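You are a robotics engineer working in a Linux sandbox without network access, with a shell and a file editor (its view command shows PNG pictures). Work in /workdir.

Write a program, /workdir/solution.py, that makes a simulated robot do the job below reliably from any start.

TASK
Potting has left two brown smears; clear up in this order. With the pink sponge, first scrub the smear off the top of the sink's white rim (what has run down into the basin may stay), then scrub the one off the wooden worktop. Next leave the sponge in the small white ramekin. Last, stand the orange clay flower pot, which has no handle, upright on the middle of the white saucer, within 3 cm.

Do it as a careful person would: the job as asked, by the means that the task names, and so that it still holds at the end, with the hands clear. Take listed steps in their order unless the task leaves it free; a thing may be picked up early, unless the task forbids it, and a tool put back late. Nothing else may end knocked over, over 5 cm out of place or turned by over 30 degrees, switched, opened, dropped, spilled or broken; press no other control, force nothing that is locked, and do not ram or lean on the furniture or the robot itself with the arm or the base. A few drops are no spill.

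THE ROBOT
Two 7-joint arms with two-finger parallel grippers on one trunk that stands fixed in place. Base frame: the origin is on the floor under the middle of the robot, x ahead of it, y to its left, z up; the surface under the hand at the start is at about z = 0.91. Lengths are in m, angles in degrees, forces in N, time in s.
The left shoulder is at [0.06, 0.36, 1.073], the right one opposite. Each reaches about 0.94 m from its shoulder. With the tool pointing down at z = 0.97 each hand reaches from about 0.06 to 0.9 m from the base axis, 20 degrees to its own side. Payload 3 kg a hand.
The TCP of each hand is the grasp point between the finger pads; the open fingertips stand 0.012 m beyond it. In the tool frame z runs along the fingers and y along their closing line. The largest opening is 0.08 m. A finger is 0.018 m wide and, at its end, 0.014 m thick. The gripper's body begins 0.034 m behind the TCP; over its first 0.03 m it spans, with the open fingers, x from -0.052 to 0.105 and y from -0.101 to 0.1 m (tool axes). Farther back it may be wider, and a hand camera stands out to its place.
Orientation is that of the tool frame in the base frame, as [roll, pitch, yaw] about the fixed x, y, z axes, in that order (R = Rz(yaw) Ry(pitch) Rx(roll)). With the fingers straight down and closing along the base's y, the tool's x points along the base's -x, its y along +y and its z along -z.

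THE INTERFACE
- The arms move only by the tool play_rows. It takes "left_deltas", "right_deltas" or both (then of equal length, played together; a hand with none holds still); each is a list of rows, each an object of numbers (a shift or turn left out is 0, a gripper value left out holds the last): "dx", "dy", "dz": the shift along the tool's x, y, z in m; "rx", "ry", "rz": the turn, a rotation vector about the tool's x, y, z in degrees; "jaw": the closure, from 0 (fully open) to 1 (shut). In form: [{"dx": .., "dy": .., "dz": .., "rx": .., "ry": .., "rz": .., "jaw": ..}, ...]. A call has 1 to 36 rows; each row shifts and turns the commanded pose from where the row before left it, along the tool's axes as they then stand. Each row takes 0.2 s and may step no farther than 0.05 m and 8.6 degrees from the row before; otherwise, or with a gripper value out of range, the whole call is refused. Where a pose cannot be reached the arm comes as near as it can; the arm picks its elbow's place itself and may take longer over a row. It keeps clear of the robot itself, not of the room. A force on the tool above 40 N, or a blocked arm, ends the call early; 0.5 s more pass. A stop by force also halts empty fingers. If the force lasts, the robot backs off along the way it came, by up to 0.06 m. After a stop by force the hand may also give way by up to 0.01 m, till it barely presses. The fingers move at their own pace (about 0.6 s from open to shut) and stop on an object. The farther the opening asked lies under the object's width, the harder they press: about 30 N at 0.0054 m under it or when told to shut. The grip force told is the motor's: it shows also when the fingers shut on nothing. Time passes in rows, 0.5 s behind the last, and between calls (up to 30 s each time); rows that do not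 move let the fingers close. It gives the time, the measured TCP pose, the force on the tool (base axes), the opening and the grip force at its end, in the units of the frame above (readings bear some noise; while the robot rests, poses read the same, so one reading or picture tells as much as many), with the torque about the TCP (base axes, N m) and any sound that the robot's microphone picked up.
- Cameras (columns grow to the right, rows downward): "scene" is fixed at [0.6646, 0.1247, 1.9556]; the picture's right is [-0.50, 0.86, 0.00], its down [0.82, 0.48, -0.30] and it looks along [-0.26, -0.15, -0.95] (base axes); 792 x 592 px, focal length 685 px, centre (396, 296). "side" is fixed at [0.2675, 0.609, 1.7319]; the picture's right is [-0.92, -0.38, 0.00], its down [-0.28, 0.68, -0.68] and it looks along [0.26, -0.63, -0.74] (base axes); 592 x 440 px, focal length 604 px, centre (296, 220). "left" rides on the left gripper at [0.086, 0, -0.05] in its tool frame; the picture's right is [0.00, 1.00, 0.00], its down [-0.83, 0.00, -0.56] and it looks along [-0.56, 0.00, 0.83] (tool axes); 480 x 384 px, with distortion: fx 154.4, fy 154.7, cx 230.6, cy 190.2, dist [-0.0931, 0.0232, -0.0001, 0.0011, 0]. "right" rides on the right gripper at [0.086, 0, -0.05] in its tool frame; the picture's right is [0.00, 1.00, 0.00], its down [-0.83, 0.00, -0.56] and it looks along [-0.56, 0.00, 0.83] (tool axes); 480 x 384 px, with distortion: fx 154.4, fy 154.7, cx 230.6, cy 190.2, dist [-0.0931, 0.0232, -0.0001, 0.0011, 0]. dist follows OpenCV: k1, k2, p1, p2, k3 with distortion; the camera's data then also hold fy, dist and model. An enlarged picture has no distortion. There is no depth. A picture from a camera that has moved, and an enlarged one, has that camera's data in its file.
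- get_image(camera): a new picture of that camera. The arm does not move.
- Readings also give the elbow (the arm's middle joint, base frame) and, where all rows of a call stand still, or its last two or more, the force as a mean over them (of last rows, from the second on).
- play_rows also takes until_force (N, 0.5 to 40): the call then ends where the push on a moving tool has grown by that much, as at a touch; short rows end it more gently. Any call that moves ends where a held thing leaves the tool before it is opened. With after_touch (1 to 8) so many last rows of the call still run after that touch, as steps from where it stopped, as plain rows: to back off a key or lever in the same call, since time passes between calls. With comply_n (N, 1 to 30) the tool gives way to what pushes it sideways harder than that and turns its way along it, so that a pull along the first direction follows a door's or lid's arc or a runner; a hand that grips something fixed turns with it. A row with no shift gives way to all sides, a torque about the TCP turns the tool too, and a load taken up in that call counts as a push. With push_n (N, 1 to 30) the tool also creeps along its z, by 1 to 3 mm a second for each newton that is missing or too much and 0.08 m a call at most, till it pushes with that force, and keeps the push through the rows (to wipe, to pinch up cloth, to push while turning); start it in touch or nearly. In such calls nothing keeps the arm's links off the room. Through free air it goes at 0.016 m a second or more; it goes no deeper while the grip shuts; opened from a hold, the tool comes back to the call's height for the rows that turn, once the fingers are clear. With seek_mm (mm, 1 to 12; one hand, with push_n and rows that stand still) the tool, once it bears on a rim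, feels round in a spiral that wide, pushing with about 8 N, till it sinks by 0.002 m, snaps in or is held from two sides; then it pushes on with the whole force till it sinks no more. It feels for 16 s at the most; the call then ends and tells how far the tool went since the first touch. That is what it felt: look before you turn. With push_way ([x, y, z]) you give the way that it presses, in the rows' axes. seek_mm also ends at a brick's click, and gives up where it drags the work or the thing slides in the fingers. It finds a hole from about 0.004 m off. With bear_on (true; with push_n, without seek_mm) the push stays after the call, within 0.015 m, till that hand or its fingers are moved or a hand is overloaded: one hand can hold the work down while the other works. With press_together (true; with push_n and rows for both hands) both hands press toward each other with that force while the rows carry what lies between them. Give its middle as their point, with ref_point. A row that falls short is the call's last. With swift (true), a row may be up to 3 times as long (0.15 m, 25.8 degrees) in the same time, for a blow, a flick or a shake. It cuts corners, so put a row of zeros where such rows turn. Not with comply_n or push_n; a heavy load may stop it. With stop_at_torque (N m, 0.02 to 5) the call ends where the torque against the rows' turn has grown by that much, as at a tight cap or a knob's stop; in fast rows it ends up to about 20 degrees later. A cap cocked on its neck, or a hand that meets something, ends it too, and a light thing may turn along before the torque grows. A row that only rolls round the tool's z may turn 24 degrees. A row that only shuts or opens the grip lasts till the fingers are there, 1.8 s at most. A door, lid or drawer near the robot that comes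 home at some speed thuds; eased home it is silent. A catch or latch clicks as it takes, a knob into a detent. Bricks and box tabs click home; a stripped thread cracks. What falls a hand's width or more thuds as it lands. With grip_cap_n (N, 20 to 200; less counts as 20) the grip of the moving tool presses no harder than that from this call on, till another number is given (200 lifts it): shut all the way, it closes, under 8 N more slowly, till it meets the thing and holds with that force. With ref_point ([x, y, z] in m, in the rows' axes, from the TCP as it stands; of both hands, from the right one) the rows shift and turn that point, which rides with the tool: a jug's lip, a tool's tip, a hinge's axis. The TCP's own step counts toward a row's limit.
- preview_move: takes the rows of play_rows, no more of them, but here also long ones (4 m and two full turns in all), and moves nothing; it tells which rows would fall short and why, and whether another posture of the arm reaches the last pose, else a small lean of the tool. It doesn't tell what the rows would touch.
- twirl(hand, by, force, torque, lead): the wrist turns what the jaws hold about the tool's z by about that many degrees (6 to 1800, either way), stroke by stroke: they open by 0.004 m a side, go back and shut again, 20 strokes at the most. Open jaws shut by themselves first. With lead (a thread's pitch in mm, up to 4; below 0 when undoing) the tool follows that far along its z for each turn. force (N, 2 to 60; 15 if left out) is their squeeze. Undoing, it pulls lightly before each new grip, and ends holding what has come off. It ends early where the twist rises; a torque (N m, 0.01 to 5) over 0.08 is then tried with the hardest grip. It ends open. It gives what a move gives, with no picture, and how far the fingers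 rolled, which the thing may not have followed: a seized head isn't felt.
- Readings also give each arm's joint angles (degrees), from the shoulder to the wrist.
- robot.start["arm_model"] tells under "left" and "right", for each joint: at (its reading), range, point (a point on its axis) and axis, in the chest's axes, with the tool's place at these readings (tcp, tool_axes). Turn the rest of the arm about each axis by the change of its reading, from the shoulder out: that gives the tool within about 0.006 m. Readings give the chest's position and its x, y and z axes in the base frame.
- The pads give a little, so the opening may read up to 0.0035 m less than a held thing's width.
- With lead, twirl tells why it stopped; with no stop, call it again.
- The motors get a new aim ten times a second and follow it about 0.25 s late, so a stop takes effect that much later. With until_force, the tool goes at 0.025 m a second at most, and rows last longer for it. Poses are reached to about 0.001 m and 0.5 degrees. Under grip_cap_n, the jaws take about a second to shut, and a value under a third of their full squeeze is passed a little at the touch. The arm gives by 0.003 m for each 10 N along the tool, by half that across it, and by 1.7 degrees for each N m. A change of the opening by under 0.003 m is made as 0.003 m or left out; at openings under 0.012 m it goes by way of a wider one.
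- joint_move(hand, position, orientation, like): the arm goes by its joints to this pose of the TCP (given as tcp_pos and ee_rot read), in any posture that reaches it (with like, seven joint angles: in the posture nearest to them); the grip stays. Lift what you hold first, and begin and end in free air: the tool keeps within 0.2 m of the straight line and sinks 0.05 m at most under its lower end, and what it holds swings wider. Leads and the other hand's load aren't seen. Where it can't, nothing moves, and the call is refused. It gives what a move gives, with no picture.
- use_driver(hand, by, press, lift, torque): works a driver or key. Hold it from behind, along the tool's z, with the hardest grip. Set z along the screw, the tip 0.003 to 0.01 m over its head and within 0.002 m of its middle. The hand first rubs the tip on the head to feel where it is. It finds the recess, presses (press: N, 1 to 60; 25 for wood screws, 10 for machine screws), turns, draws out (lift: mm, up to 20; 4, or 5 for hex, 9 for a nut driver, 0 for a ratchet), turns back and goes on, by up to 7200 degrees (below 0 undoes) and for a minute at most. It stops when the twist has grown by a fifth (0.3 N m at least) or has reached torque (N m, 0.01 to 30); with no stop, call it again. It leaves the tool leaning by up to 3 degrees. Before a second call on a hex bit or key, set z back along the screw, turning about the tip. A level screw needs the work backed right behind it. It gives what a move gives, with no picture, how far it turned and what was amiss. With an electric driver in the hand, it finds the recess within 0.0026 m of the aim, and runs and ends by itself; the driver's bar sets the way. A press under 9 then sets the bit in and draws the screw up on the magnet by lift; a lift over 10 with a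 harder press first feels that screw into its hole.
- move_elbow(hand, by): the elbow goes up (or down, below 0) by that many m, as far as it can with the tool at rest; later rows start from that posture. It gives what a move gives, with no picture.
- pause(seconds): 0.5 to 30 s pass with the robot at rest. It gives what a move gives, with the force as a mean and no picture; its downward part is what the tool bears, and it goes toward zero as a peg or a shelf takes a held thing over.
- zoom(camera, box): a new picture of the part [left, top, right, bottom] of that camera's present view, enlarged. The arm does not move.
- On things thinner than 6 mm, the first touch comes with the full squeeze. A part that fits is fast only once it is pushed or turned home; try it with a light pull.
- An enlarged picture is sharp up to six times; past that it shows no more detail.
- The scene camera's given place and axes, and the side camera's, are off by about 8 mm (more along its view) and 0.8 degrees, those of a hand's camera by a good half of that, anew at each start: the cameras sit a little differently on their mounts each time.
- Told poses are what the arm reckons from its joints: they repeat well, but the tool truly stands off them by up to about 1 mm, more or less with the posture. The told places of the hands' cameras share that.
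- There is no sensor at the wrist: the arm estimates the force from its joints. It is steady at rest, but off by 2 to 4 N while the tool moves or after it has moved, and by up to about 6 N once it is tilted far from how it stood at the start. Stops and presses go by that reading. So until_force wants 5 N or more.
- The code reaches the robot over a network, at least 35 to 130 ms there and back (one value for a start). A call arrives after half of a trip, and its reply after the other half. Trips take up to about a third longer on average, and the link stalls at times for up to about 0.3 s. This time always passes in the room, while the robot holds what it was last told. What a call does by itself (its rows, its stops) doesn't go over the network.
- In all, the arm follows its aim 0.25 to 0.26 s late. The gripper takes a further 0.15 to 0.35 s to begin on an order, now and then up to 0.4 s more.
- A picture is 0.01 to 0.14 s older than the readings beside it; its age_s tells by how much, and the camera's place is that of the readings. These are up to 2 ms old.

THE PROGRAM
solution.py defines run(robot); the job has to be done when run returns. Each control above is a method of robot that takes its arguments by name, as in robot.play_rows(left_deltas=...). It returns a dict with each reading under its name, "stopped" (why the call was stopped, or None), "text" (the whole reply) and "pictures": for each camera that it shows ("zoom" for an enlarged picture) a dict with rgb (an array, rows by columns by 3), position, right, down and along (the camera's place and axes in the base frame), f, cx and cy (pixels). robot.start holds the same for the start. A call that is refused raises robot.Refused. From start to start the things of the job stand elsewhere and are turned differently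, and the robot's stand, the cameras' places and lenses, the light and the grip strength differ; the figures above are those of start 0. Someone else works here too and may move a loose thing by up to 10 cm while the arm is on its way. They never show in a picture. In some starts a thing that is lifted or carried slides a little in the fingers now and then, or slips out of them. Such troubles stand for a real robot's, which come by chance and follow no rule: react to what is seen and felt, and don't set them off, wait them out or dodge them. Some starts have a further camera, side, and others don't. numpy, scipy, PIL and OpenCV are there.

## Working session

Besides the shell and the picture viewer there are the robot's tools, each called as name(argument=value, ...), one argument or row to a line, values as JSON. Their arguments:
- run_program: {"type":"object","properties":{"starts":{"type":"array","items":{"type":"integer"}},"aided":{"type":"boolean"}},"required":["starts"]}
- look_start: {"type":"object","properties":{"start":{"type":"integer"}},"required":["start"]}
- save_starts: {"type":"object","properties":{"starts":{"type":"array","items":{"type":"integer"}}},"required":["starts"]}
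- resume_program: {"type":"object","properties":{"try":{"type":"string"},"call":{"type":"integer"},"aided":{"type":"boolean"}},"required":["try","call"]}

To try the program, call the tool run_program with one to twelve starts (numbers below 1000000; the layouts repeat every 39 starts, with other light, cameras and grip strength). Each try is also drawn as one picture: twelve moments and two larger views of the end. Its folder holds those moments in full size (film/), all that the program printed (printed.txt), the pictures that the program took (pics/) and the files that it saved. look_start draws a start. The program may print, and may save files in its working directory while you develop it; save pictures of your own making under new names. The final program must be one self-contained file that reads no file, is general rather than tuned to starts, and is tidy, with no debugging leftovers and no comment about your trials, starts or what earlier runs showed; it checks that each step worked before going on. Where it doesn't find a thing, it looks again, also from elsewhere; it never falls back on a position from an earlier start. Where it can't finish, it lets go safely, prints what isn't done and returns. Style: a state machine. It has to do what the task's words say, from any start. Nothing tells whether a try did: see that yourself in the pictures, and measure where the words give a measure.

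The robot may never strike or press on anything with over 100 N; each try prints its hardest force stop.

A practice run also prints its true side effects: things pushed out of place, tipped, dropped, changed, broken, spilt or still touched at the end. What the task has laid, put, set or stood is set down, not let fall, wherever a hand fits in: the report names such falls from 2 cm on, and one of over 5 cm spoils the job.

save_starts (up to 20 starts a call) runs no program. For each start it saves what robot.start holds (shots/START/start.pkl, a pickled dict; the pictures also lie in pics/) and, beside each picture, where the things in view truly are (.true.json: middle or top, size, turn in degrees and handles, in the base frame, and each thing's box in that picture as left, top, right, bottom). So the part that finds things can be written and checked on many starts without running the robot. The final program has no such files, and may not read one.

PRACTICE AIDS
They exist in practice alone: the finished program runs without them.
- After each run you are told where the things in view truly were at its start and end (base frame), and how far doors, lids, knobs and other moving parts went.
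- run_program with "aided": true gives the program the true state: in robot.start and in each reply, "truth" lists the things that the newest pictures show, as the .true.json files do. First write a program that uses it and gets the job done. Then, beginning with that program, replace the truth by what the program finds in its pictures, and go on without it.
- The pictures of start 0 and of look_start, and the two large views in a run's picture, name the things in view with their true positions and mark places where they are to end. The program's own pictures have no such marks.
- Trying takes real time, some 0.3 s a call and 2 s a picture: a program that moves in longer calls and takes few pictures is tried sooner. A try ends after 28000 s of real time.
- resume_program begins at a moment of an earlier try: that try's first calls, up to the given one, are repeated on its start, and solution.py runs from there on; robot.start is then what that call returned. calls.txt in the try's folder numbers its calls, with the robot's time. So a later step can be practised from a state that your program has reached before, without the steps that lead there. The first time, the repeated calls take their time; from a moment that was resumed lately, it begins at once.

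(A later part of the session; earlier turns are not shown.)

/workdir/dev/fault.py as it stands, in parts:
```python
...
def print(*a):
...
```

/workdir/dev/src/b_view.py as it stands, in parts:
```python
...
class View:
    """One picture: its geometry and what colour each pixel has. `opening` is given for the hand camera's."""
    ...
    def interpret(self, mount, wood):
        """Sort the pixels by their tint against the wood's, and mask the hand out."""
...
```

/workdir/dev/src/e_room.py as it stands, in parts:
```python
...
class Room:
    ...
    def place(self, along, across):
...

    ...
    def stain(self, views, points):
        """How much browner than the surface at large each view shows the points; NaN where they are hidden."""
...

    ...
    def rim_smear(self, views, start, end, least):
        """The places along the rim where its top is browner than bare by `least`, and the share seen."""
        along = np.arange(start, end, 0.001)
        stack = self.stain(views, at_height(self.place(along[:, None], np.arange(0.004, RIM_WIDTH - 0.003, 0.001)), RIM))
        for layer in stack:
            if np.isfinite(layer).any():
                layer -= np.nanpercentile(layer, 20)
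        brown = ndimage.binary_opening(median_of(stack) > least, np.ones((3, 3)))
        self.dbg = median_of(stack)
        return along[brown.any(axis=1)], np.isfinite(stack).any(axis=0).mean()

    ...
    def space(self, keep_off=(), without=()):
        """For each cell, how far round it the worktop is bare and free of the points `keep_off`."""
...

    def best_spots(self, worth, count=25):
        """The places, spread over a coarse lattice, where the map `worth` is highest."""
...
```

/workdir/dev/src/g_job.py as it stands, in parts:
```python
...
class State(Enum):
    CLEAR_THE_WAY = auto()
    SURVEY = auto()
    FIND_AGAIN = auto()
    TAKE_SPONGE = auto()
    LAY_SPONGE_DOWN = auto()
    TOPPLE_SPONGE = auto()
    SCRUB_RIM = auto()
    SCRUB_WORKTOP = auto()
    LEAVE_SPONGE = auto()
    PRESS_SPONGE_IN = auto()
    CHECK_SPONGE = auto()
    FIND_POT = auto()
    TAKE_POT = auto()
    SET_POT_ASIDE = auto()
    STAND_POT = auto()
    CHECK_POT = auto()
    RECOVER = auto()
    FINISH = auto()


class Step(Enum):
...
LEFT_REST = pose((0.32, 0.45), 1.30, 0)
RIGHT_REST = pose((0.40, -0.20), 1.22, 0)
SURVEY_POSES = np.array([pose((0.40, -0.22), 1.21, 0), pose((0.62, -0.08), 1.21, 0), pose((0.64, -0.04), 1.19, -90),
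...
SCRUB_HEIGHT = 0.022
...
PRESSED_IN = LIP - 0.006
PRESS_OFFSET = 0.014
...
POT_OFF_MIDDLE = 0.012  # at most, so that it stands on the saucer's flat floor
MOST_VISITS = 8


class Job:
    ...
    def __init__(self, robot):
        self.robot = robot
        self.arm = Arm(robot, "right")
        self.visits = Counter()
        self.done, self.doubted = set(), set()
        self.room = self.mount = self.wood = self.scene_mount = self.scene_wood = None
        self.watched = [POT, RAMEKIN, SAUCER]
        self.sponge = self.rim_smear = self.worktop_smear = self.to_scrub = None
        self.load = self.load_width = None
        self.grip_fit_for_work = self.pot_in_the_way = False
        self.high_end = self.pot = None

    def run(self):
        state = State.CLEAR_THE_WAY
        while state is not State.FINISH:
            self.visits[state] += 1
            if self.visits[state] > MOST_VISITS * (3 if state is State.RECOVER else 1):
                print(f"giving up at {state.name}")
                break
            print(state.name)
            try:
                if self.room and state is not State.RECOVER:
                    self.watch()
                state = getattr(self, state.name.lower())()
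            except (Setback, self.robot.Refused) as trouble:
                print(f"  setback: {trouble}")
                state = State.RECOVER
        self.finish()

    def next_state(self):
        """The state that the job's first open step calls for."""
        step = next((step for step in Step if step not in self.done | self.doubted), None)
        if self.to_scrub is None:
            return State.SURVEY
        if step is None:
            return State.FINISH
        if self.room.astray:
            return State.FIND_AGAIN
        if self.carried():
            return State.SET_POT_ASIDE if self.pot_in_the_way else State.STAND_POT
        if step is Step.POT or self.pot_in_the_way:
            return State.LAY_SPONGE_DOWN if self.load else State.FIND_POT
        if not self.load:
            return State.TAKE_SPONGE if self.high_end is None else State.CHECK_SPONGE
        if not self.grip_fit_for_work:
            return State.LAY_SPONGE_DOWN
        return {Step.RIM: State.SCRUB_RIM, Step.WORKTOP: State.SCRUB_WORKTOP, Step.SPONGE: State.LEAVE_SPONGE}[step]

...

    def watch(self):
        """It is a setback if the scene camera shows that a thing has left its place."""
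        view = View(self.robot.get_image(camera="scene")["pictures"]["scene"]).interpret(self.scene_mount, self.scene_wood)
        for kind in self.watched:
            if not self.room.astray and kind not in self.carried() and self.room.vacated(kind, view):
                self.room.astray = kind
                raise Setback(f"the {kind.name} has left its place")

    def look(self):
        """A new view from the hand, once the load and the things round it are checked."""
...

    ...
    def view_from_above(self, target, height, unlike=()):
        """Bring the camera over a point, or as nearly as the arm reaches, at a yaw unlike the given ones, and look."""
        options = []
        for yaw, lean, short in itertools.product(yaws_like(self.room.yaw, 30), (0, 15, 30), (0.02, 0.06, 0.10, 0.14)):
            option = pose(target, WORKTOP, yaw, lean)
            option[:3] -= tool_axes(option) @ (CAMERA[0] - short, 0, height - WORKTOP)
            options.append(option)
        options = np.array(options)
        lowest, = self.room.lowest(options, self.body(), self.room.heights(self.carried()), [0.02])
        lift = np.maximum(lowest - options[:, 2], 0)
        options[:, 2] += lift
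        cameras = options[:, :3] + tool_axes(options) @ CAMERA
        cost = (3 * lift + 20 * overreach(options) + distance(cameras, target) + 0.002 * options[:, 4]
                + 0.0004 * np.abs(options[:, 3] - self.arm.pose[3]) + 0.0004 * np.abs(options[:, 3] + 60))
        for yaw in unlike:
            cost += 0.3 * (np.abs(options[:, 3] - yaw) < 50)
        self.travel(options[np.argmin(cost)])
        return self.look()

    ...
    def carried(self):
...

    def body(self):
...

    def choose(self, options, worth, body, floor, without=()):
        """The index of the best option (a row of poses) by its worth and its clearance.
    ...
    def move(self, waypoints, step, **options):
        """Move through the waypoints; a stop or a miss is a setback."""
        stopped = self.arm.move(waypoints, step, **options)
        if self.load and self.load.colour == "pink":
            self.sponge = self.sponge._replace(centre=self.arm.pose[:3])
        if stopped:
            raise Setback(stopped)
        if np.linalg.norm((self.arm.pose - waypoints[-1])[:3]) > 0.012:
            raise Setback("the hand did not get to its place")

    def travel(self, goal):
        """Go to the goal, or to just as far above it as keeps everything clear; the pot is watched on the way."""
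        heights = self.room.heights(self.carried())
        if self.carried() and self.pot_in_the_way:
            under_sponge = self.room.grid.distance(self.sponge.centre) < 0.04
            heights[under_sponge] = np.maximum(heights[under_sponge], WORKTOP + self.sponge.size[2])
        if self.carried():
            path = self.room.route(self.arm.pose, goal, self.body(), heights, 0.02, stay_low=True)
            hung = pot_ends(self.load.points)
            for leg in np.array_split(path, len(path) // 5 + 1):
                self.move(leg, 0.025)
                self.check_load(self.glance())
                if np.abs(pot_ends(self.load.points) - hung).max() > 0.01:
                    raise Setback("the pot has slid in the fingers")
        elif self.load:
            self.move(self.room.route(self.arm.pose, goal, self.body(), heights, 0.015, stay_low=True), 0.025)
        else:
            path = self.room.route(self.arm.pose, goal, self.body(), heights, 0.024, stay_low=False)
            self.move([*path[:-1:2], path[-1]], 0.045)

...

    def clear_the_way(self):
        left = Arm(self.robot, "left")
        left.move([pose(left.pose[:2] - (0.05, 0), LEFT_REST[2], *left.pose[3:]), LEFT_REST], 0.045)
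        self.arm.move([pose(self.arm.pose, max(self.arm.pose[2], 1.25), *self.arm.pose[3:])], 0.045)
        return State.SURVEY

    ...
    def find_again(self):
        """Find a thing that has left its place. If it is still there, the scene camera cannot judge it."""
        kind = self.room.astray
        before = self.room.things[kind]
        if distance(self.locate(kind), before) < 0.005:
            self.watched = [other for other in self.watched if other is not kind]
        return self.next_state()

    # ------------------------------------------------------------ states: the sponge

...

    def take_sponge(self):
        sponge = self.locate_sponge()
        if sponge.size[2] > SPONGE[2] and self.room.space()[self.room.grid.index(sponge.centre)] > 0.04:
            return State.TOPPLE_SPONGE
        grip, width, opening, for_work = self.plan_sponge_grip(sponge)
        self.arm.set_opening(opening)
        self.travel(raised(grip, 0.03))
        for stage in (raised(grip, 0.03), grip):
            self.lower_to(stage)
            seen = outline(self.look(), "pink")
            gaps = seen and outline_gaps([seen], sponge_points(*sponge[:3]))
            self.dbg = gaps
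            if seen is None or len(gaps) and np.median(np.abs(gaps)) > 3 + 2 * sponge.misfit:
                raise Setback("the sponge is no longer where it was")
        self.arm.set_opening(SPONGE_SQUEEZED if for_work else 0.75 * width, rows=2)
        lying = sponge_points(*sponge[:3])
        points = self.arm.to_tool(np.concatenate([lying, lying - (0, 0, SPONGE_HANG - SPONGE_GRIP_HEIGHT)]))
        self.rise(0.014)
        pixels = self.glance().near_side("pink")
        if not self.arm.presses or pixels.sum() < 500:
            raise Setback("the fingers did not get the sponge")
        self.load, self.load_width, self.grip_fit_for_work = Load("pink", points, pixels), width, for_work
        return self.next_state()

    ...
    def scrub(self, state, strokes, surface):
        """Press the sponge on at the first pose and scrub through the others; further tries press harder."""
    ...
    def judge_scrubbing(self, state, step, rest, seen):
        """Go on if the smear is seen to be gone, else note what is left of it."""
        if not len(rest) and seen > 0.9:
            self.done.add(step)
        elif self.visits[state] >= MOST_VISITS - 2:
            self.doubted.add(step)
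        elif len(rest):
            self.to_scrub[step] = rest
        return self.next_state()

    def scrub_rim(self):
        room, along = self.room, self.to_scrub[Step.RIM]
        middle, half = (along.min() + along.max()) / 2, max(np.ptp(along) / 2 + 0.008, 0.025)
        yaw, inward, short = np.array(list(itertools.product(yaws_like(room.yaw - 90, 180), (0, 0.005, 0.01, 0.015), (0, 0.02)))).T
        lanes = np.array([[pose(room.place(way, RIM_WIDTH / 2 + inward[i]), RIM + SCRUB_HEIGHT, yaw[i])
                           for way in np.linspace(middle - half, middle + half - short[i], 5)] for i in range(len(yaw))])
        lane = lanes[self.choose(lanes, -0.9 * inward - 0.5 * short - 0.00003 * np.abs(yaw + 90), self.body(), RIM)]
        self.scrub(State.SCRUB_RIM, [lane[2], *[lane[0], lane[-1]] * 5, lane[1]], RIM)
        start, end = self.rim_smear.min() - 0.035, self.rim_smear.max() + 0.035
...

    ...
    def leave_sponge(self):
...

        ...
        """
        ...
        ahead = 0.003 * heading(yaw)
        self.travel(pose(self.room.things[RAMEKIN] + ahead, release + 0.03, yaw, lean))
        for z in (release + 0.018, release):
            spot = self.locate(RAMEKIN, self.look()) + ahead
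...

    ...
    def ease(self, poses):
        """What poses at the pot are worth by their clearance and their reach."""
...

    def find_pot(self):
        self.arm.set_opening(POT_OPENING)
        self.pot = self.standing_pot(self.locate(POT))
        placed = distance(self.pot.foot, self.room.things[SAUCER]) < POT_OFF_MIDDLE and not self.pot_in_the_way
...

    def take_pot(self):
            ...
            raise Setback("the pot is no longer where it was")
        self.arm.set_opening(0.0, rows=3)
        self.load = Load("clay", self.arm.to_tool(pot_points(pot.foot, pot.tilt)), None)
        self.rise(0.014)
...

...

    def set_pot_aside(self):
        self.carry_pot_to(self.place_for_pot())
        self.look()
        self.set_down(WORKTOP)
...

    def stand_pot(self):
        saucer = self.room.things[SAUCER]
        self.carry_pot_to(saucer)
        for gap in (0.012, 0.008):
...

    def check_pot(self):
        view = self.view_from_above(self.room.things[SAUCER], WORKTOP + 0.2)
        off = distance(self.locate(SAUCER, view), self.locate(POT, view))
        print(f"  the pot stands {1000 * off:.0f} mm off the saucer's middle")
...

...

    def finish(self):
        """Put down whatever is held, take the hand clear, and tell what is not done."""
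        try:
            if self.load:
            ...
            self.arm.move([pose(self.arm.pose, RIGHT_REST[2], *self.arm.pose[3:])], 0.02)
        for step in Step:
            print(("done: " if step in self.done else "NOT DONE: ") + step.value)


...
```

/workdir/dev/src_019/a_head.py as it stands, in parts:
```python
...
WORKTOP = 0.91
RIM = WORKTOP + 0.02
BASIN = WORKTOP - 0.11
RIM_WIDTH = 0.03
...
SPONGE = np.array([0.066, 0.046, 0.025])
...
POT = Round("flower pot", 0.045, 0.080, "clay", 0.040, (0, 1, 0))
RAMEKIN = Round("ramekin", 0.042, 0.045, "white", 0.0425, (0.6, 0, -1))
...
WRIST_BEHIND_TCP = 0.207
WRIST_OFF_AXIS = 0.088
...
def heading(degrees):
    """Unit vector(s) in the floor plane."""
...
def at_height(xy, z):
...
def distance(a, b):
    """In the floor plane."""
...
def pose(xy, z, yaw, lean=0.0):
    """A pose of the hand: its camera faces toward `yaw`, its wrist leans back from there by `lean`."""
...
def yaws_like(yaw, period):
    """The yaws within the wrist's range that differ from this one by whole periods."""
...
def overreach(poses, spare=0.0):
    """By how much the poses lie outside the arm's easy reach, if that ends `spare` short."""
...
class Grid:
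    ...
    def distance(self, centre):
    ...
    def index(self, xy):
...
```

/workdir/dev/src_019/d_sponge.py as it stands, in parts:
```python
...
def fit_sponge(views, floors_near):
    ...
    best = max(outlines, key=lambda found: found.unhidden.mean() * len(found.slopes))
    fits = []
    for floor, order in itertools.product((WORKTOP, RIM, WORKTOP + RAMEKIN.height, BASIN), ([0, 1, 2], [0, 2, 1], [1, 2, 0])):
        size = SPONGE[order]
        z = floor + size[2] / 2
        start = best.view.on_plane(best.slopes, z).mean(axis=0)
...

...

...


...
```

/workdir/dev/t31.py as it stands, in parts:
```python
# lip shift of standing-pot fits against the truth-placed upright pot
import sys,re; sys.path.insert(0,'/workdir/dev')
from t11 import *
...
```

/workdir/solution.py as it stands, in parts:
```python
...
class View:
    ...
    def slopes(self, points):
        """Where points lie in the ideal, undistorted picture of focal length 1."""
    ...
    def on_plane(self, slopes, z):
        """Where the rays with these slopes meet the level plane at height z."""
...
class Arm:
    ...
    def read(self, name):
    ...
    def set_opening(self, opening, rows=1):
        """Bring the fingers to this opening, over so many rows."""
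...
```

```bash
cd /workdir; cp -r dev/src dev/src_023; python3 - <<'E'
import sys; sys.path.insert(0,'/workdir/dev'); from ed import *
G='g_job.py'
sub(G,'''    CHECK_POT = auto()
''','''    CHECK_POT = auto()
    WITHDRAW = auto()
''')
sub(G,'RIGHT_REST = pose((0.40, -0.20), 1.22, 0)','RIGHT_REST = pose((0.52, -0.15), 1.22, -90)')
sub(G,'MOST_VISITS = 8\n','MOST_SCRUBS = 6  # of one smear; what still shows then is told as not done\nMOST_VISITS = 12  # of one state\n')
sub(G,'elif self.visits[state] >= MOST_VISITS - 2:','elif self.visits[state] >= MOST_SCRUBS:')
sub(G,'''        self.visits = Counter()
''','''        self.troubles = (Setback, robot.Refused, ValueError, IndexError)  # the last two: a picture that fits nothing
        self.visits = Counter()
''')
sub(G,'''            except (Setback, self.robot.Refused) as trouble:
                print(f"  setback: {trouble}")
                state''','''            except self.troubles as trouble:
                print(f"  setback: {trouble}")
                state''')
sub(G,'''        except (Setback, self.robot.Refused) as trouble:
''','''        except self.troubles as trouble:
''')
sub(G,'''        if step is None:
            return State.FINISH
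        if self.room.astray:
            return State.FIND_AGAIN
''','''        if self.room.astray:
            return State.FIND_AGAIN
        if step is None:
            return State.WITHDRAW
''')
sub(G,'''    def watch(self):
        """It is a setback if the scene camera shows that a thing has left its place."""
        view = View(self.robot.get_image(camera="scene")["pictures"]["scene"]).interpret(self.scene_mount, self.scene_wood)
''','''    def overview(self):
        picture = self.robot.get_image(camera="scene")["pictures"]["scene"]
        return View(picture).interpret(self.scene_mount, self.scene_wood)

    def watch(self, view):
        """It is a setback if the view shows that a thing has left its place."""
''')
sub(G,'''                    self.watch()
''','''                    self.watch(self.overview())
''')
sub(G,'''        self.watch()
        return view''','''        self.watch(self.overview())
        return view''')
sub(G,'''        options = []
        for yaw, lean, short in itertools.product(yaws_like(self.room.yaw, 30), (0, 15, 30), (0.02, 0.06, 0.10, 0.14)):''','''        options, leans = [], [self.arm.pose[4]] if self.carried() else [0, 15, 30]
        for yaw, lean, short in itertools.product(yaws_like(self.room.yaw, 30), leans, (0.02, 0.06, 0.10, 0.14)):''')
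sub(G,'''        """Find a thing that has left its place. If it is still there, the scene camera cannot judge it."""''',
'''        """Find a thing that has left its place, and open its step again. If it is still there, stop watching it."""''')
sub(G,'''            self.watched = [other for other in self.watched if other is not kind]
''','''            self.watched = [other for other in self.watched if other is not kind]
        else:
            self.done.discard(Step.SPONGE if kind is RAMEKIN else Step.POT)
''')
sub(G,'''    def finish(self):
        """Put down whatever is held, take the hand clear, and tell what is not done."""
        try:''','''    def withdraw(self):
        """Take the hand clear, and see from there that the things are still where they were left."""
        self.travel(RIGHT_REST)
        self.watch(self.look())
        return State.FINISH

    def give_up(self):
        """Put down whatever is held and take the hand clear."""
        try:''')
sub(G,'''        for step in Step:
            print(("done: " if step in self.done else "NOT DONE: ") + step.value)
''','')
sub(G,'''                print(f"giving up at {state.name}")
                break''','''                print(f"giving up at {state.name}")
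                self.give_up()
                break''')
sub(G,'''        self.finish()
''','''        for step in Step:
            print(("done: " if step in self.done else "NOT DONE: ") + step.value)
''')
E
awk 'length>120 {print FILENAME":"FNR": "$0}' dev/src/*.py | sed 's/dev.src.//; s/:  */: /'
```

```text
a_head.py:98: reach = np.hypot(np.sum(way * axis, -1) - WRIST_BEHIND_TCP, np.linalg.norm(np.cross(way, axis), axis=-1) - WRIST_OFF_AXIS)
d_sponge.py:17: contour = max(cv2.findContours(mask, cv2.RETR_EXTERNAL, cv2.CHAIN_APPROX_NONE)[0], key=cv2.contourArea, default=None)
d_sponge.py:48: for floor, order in itertools.product((WORKTOP, RIM, WORKTOP + RAMEKIN.height, BASIN), ([0, 1, 2], [0, 2, 1], [1, 2, 0])):
e_room.py:93: in_line = views[-1].on_plane(views[-1].slopes(at_height(centre, WORKTOP + other.height)), base + kind.height)
e_room.py:126: bare = [cv2.erode((view.colours["wood"] & view.open).astype(np.uint8), np.ones((2, 2), np.uint8)) for view in views]
e_room.py:174: stack[:, (along < self.front + 0.006) | (across > -0.008) | (self.clutter[self.grid.index(grid.xy)] > 0)] = np.nan
e_room.py:188: stack = self.stain(views, at_height(self.place(along[:, None], np.arange(0.004, RIM_WIDTH - 0.003, 0.001)), RIM))
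g_job.py:346: grips = np.column_stack([at_height(sponge.centre[:2] + heading(yaw) * (shift * sponge.size[side])[:, None], z), yaw, lean])
g_job.py:390: for spot, yaw in itertools.product(room.best_spots(space - 0.1 * room.grid.distance(here)), yaws_like(here[3], 15)):
g_job.py:394: worth = space[room.grid.index(options[:, 0])] - 0.05 * distance(options[:, 0], here) - 0.00005 * np.abs(options[:, 0, 3] - here[3])
g_job.py:403: pushes = np.array([[pose(sponge.centre[:2] + heading(yaw) * way, WORKTOP + sponge.size[2], yaw) for way in (-0.03, 0.03)]
g_job.py:439: yaw, inward, short = np.array(list(itertools.product(yaws_like(room.yaw - 90, 180), (0, 0.005, 0.01, 0.015), (0, 0.02)))).T
g_job.py:441: for way in np.linspace(middle - half, middle + half - short[i], 5)] for i in range(len(yaw))])
g_job.py:460: first, last = np.split(np.array(patches[self.choose(np.array(patches), np.array(worth), self.body(), WORKTOP)]), 2)
g_job.py:463: self.scrub(State.SCRUB_WORKTOP, [stop for lane in lanes for stop in (lane[1], *[lane[0], lane[2]] * 4, lane[1])], WORKTOP)
g_job.py:476: options = np.array([[pose(self.room.things[RAMEKIN] + way * heading(yaw), PRESSED_IN, yaw, lean) for way in (0, PRESS_OFFSET)]
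g_job.py:535: return clearance - 3 * overreach(poses) - 0.2 * overreach(poses, spare=0.04) - 0.00002 * np.abs(poses[:, 3] - 20)
g_job.py:556: worth = 4 * np.minimum(space, POT.radius + 0.02) + np.minimum(apart, 0.15) - 0.1 * room.grid.distance(room.things[POT])
g_job.py:617: worth = self.ease(options) - 0.001 * np.maximum(tilts - 5, 0) - 0.00003 * np.abs(options - here)[:, 3:].sum(axis=1)
```

```bash
cd /workdir; python3 - <<'E'
import sys; sys.path.insert(0,'/workdir/dev'); from ed import *
G='g_job.py'
sub('a_head.py','''    reach = np.hypot(np.sum(way * axis, -1) - WRIST_BEHIND_TCP, np.linalg.norm(np.cross(way, axis), axis=-1) - WRIST_OFF_AXIS)
''','''    along, across = np.sum(way * axis, -1), np.linalg.norm(np.cross(way, axis), axis=-1)
    reach = np.hypot(along - WRIST_BEHIND_TCP, across - WRIST_OFF_AXIS)
''')
sub('d_sponge.py','''    contour = max(cv2.findContours(mask, cv2.RETR_EXTERNAL, cv2.CHAIN_APPROX_NONE)[0], key=cv2.contourArea, default=None)
''','''    contours, _ = cv2.findContours(mask, cv2.RETR_EXTERNAL, cv2.CHAIN_APPROX_NONE)
    contour = max(contours, key=cv2.contourArea, default=None)
''')
sub('d_sponge.py','''    fits = []
    for floor, order in itertools.product((WORKTOP, RIM, WORKTOP + RAMEKIN.height, BASIN), ([0, 1, 2], [0, 2, 1], [1, 2, 0])):
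        size = SPONGE[order]
''','''    fits = []
    sizes = SPONGE[np.array([[0, 1, 2], [0, 2, 1], [1, 2, 0]])]
    for floor, size in itertools.product((WORKTOP, RIM, WORKTOP + RAMEKIN.height, BASIN), sizes):
''')
sub('e_room.py','''                in_line = views[-1].on_plane(views[-1].slopes(at_height(centre, WORKTOP + other.height)), base + kind.height)
                possible &= grid.distance(in_line) > kind.radius
''','''                line_of_sight = views[-1].slopes(at_height(centre, WORKTOP + other.height))
                possible &= grid.distance(views[-1].on_plane(line_of_sight, base + kind.height)) > kind.radius
''')
sub('e_room.py','''        bare = [cv2.erode((view.colours["wood"] & view.open).astype(np.uint8), np.ones((2, 2), np.uint8)) for view in views]
''','''        bare = [cv2.erode((view.colours["wood"] & view.open).astype(np.uint8), np.ones((2, 2), np.uint8))
                for view in views]
''')
sub('e_room.py','''        stack[:, (along < self.front + 0.006) | (across > -0.008) | (self.clutter[self.grid.index(grid.xy)] > 0)] = np.nan
''','''        cluttered = self.clutter[self.grid.index(grid.xy)] > 0
        stack[:, (along < self.front + 0.006) | (across > -0.008) | cluttered] = np.nan
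''')
sub('e_room.py','''        along = np.arange(start, end, 0.001)
        stack = self.stain(views, at_height(self.place(along[:, None], np.arange(0.004, RIM_WIDTH - 0.003, 0.001)), RIM))
''','''        along, across = np.arange(start, end, 0.001), np.arange(0.004, RIM_WIDTH - 0.003, 0.001)
        stack = self.stain(views, at_height(self.place(along[:, None], across), RIM))
''')
sub(G,'''        grips = np.column_stack([at_height(sponge.centre[:2] + heading(yaw) * (shift * sponge.size[side])[:, None], z), yaw, lean])
''','''        places = sponge.centre[:2] + heading(yaw) * (shift * sponge.size[side])[:, None]
        grips = np.column_stack([at_height(places, z), yaw, lean])
''')
sub(G,'''        options = []
        for spot, yaw in itertools.product(room.best_spots(space - 0.1 * room.grid.distance(here)), yaws_like(here[3], 15)):
''','''        options, spots = [], room.best_spots(space - 0.1 * room.grid.distance(here))
        for spot, yaw in itertools.product(spots, yaws_like(here[3], 15)):
''')
sub(G,'''        worth = space[room.grid.index(options[:, 0])] - 0.05 * distance(options[:, 0], here) - 0.00005 * np.abs(options[:, 0, 3] - here[3])
''','''        worth = (space[room.grid.index(options[:, 0])] - 0.05 * distance(options[:, 0], here)
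                 - 0.00005 * np.abs(options[:, 0, 3] - here[3]))
''')
sub(G,'''        sponge = self.sponge
        pushes = np.array([[pose(sponge.centre[:2] + heading(yaw) * way, WORKTOP + sponge.size[2], yaw) for way in (-0.03, 0.03)]
                           for yaw in yaws_like(sponge.yaw + 90, 180)])
''','''        centre, top = self.sponge.centre[:2], WORKTOP + self.sponge.size[2]
        pushes = np.array([[pose(centre + heading(yaw) * way, top, yaw) for way in (-0.03, 0.03)]
                           for yaw in yaws_like(self.sponge.yaw + 90, 180)])
''')
sub(G,'''    def scrub_rim(self):
''','''    def scrub_rim(self):
        """Scrub to and fro along the rim; farther inward or shorter where something stands close to it."""
''')
sub(G,'''        yaw, inward, short = np.array(list(itertools.product(yaws_like(room.yaw - 90, 180), (0, 0.005, 0.01, 0.015), (0, 0.02)))).T
        lanes = np.array([[pose(room.place(way, RIM_WIDTH / 2 + inward[i]), RIM + SCRUB_HEIGHT, yaw[i])
                           for way in np.linspace(middle - half, middle + half - short[i], 5)] for i in range(len(yaw))])
        lane = lanes[self.choose(lanes, -0.9 * inward - 0.5 * short - 0.00003 * np.abs(yaw + 90), self.body(), RIM)]
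''','''        lanes, worth = [], []
        for yaw, inward, short in itertools.product(yaws_like(room.yaw - 90, 180), (0, 0.005, 0.01, 0.015), (0, 0.02)):
            lanes.append([pose(room.place(way, RIM_WIDTH / 2 + inward), RIM + SCRUB_HEIGHT, yaw)
                          for way in np.linspace(middle - half, middle + half - short, 5)])
            worth.append(-0.9 * inward - 0.5 * short - 0.00003 * abs(yaw + 90))
        lane = lanes[self.choose(np.array(lanes), np.array(worth), self.body(), RIM)]
''')
sub(G,'''        first, last = np.split(np.array(patches[self.choose(np.array(patches), np.array(worth), self.body(), WORKTOP)]), 2)
''','''        patches = np.array(patches)
        first, last = np.split(patches[self.choose(patches, np.array(worth), self.body(), WORKTOP)], 2)
''')
sub(G,'''        self.scrub(State.SCRUB_WORKTOP, [stop for lane in lanes for stop in (lane[1], *[lane[0], lane[2]] * 4, lane[1])], WORKTOP)
''','''        strokes = [stop for start, middle, end in lanes for stop in (middle, *[start, end] * 4, middle)]
        self.scrub(State.SCRUB_WORKTOP, strokes, WORKTOP)
''')
sub(G,'''        options = np.array([[pose(self.room.things[RAMEKIN] + way * heading(yaw), PRESSED_IN, yaw, lean) for way in (0, PRESS_OFFSET)]
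''','''        centre = self.room.things[RAMEKIN]
        options = np.array([[pose(centre + way * heading(yaw), PRESSED_IN, yaw, lean) for way in (0, PRESS_OFFSET)]
''')
sub(G,'''        self.travel(pose(self.room.things[RAMEKIN] + ahead, release + 0.03, yaw, lean))
''','''        self.travel(pose(centre + ahead, release + 0.03, yaw, lean))
''')
sub(G,'''        return clearance - 3 * overreach(poses) - 0.2 * overreach(poses, spare=0.04) - 0.00002 * np.abs(poses[:, 3] - 20)
''','''        strain = 3 * overreach(poses) + 0.2 * overreach(poses, spare=0.04) + 0.00002 * np.abs(poses[:, 3] - 20)
        return clearance - strain
''')
sub(G,'''        worth = 4 * np.minimum(space, POT.radius + 0.02) + np.minimum(apart, 0.15) - 0.1 * room.grid.distance(room.things[POT])
        return room.best_spots(worth, 1)[0]
''','''        worth = 4 * np.minimum(space, POT.radius + 0.02) + np.minimum(apart, 0.15)
        return room.best_spots(worth - 0.1 * room.grid.distance(room.things[POT]), 1)[0]
''')
sub(G,'''        worth = self.ease(options) - 0.001 * np.maximum(tilts - 5, 0) - 0.00003 * np.abs(options - here)[:, 3:].sum(axis=1)
''','''        turns = np.abs(options - here)[:, 3:].sum(axis=1)
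        worth = self.ease(options) - 0.001 * np.maximum(tilts - 5, 0) - 0.00003 * turns
''')
sub(G,'''        self.arm.set_opening(0.0, rows=3)
''','''        self.done.discard(Step.POT)
        self.arm.set_opening(0.0, rows=3)
''')
# docstrings of the states that had none
sub(G,'''    def clear_the_way(self):
''','''    def clear_the_way(self):
        """Move the left arm aside and lift the right one."""
''')
sub(G,'''    def take_sponge(self):
''','''    def take_sponge(self):
        """Grip the sponge, looking on the way down that it is still there, and see that it came up."""
''')
sub(G,'''    def find_pot(self):
''','''    def find_pot(self):
        """See from close by where the pot stands now."""
''')
sub(G,'''    def set_pot_aside(self):
''','''    def set_pot_aside(self):
        """Stand the pot where it no longer hinders the work with the sponge."""
''')
sub(G,'''    def stand_pot(self):
''','''    def stand_pot(self):
        """Lower the pot's foot onto the saucer's middle in stages, looking at both before each."""
''')
sub(G,'''    def check_pot(self):
''','''    def check_pot(self):
        """See from above that the pot's lip stands over the saucer's middle."""
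''')
sub(G,'''    def travel(self, goal):''','''    def travel(self, goal):''')
E
cat > dev/build.sh <<'E'
#!/bin/bash
cd /workdir
if [ "$1" = final ]; then cat dev/src/*.py | grep -v "^ *self\.dbg = " > solution.py; else cat dev/src/*.py dev/hook.py > solution.py; fi
python3 -m py_compile solution.py && wc -l solution.py
E
dev/build.sh final; awk 'length>120' solution.py; python3 -m pyflakes solution.py 2>&1 | head; python3 - <<'E'
import re,ast
s=open('/workdir/solution.py').read(); t=ast.parse(s)
names=set()
for n in ast.walk(t):
    if isinstance(n,(ast.FunctionDef,ast.ClassDef)): names.add(n.name)
    if isinstance(n,ast.Name) and isinstance(n.ctx,ast.Store): names.add(n.id)
    if isinstance(n,ast.Attribute) and isinstance(n.ctx,ast.Store): names.add(n.attr)
print([n for n in sorted(names) if len(re.findall(r'\b'+n+r'\b',s))<2 and n.upper() not in s])
E
dev/build.sh
```

```text
1524 solution.py
python3.13: No module named pyflakes
['__str__']
1588 solution.py
```

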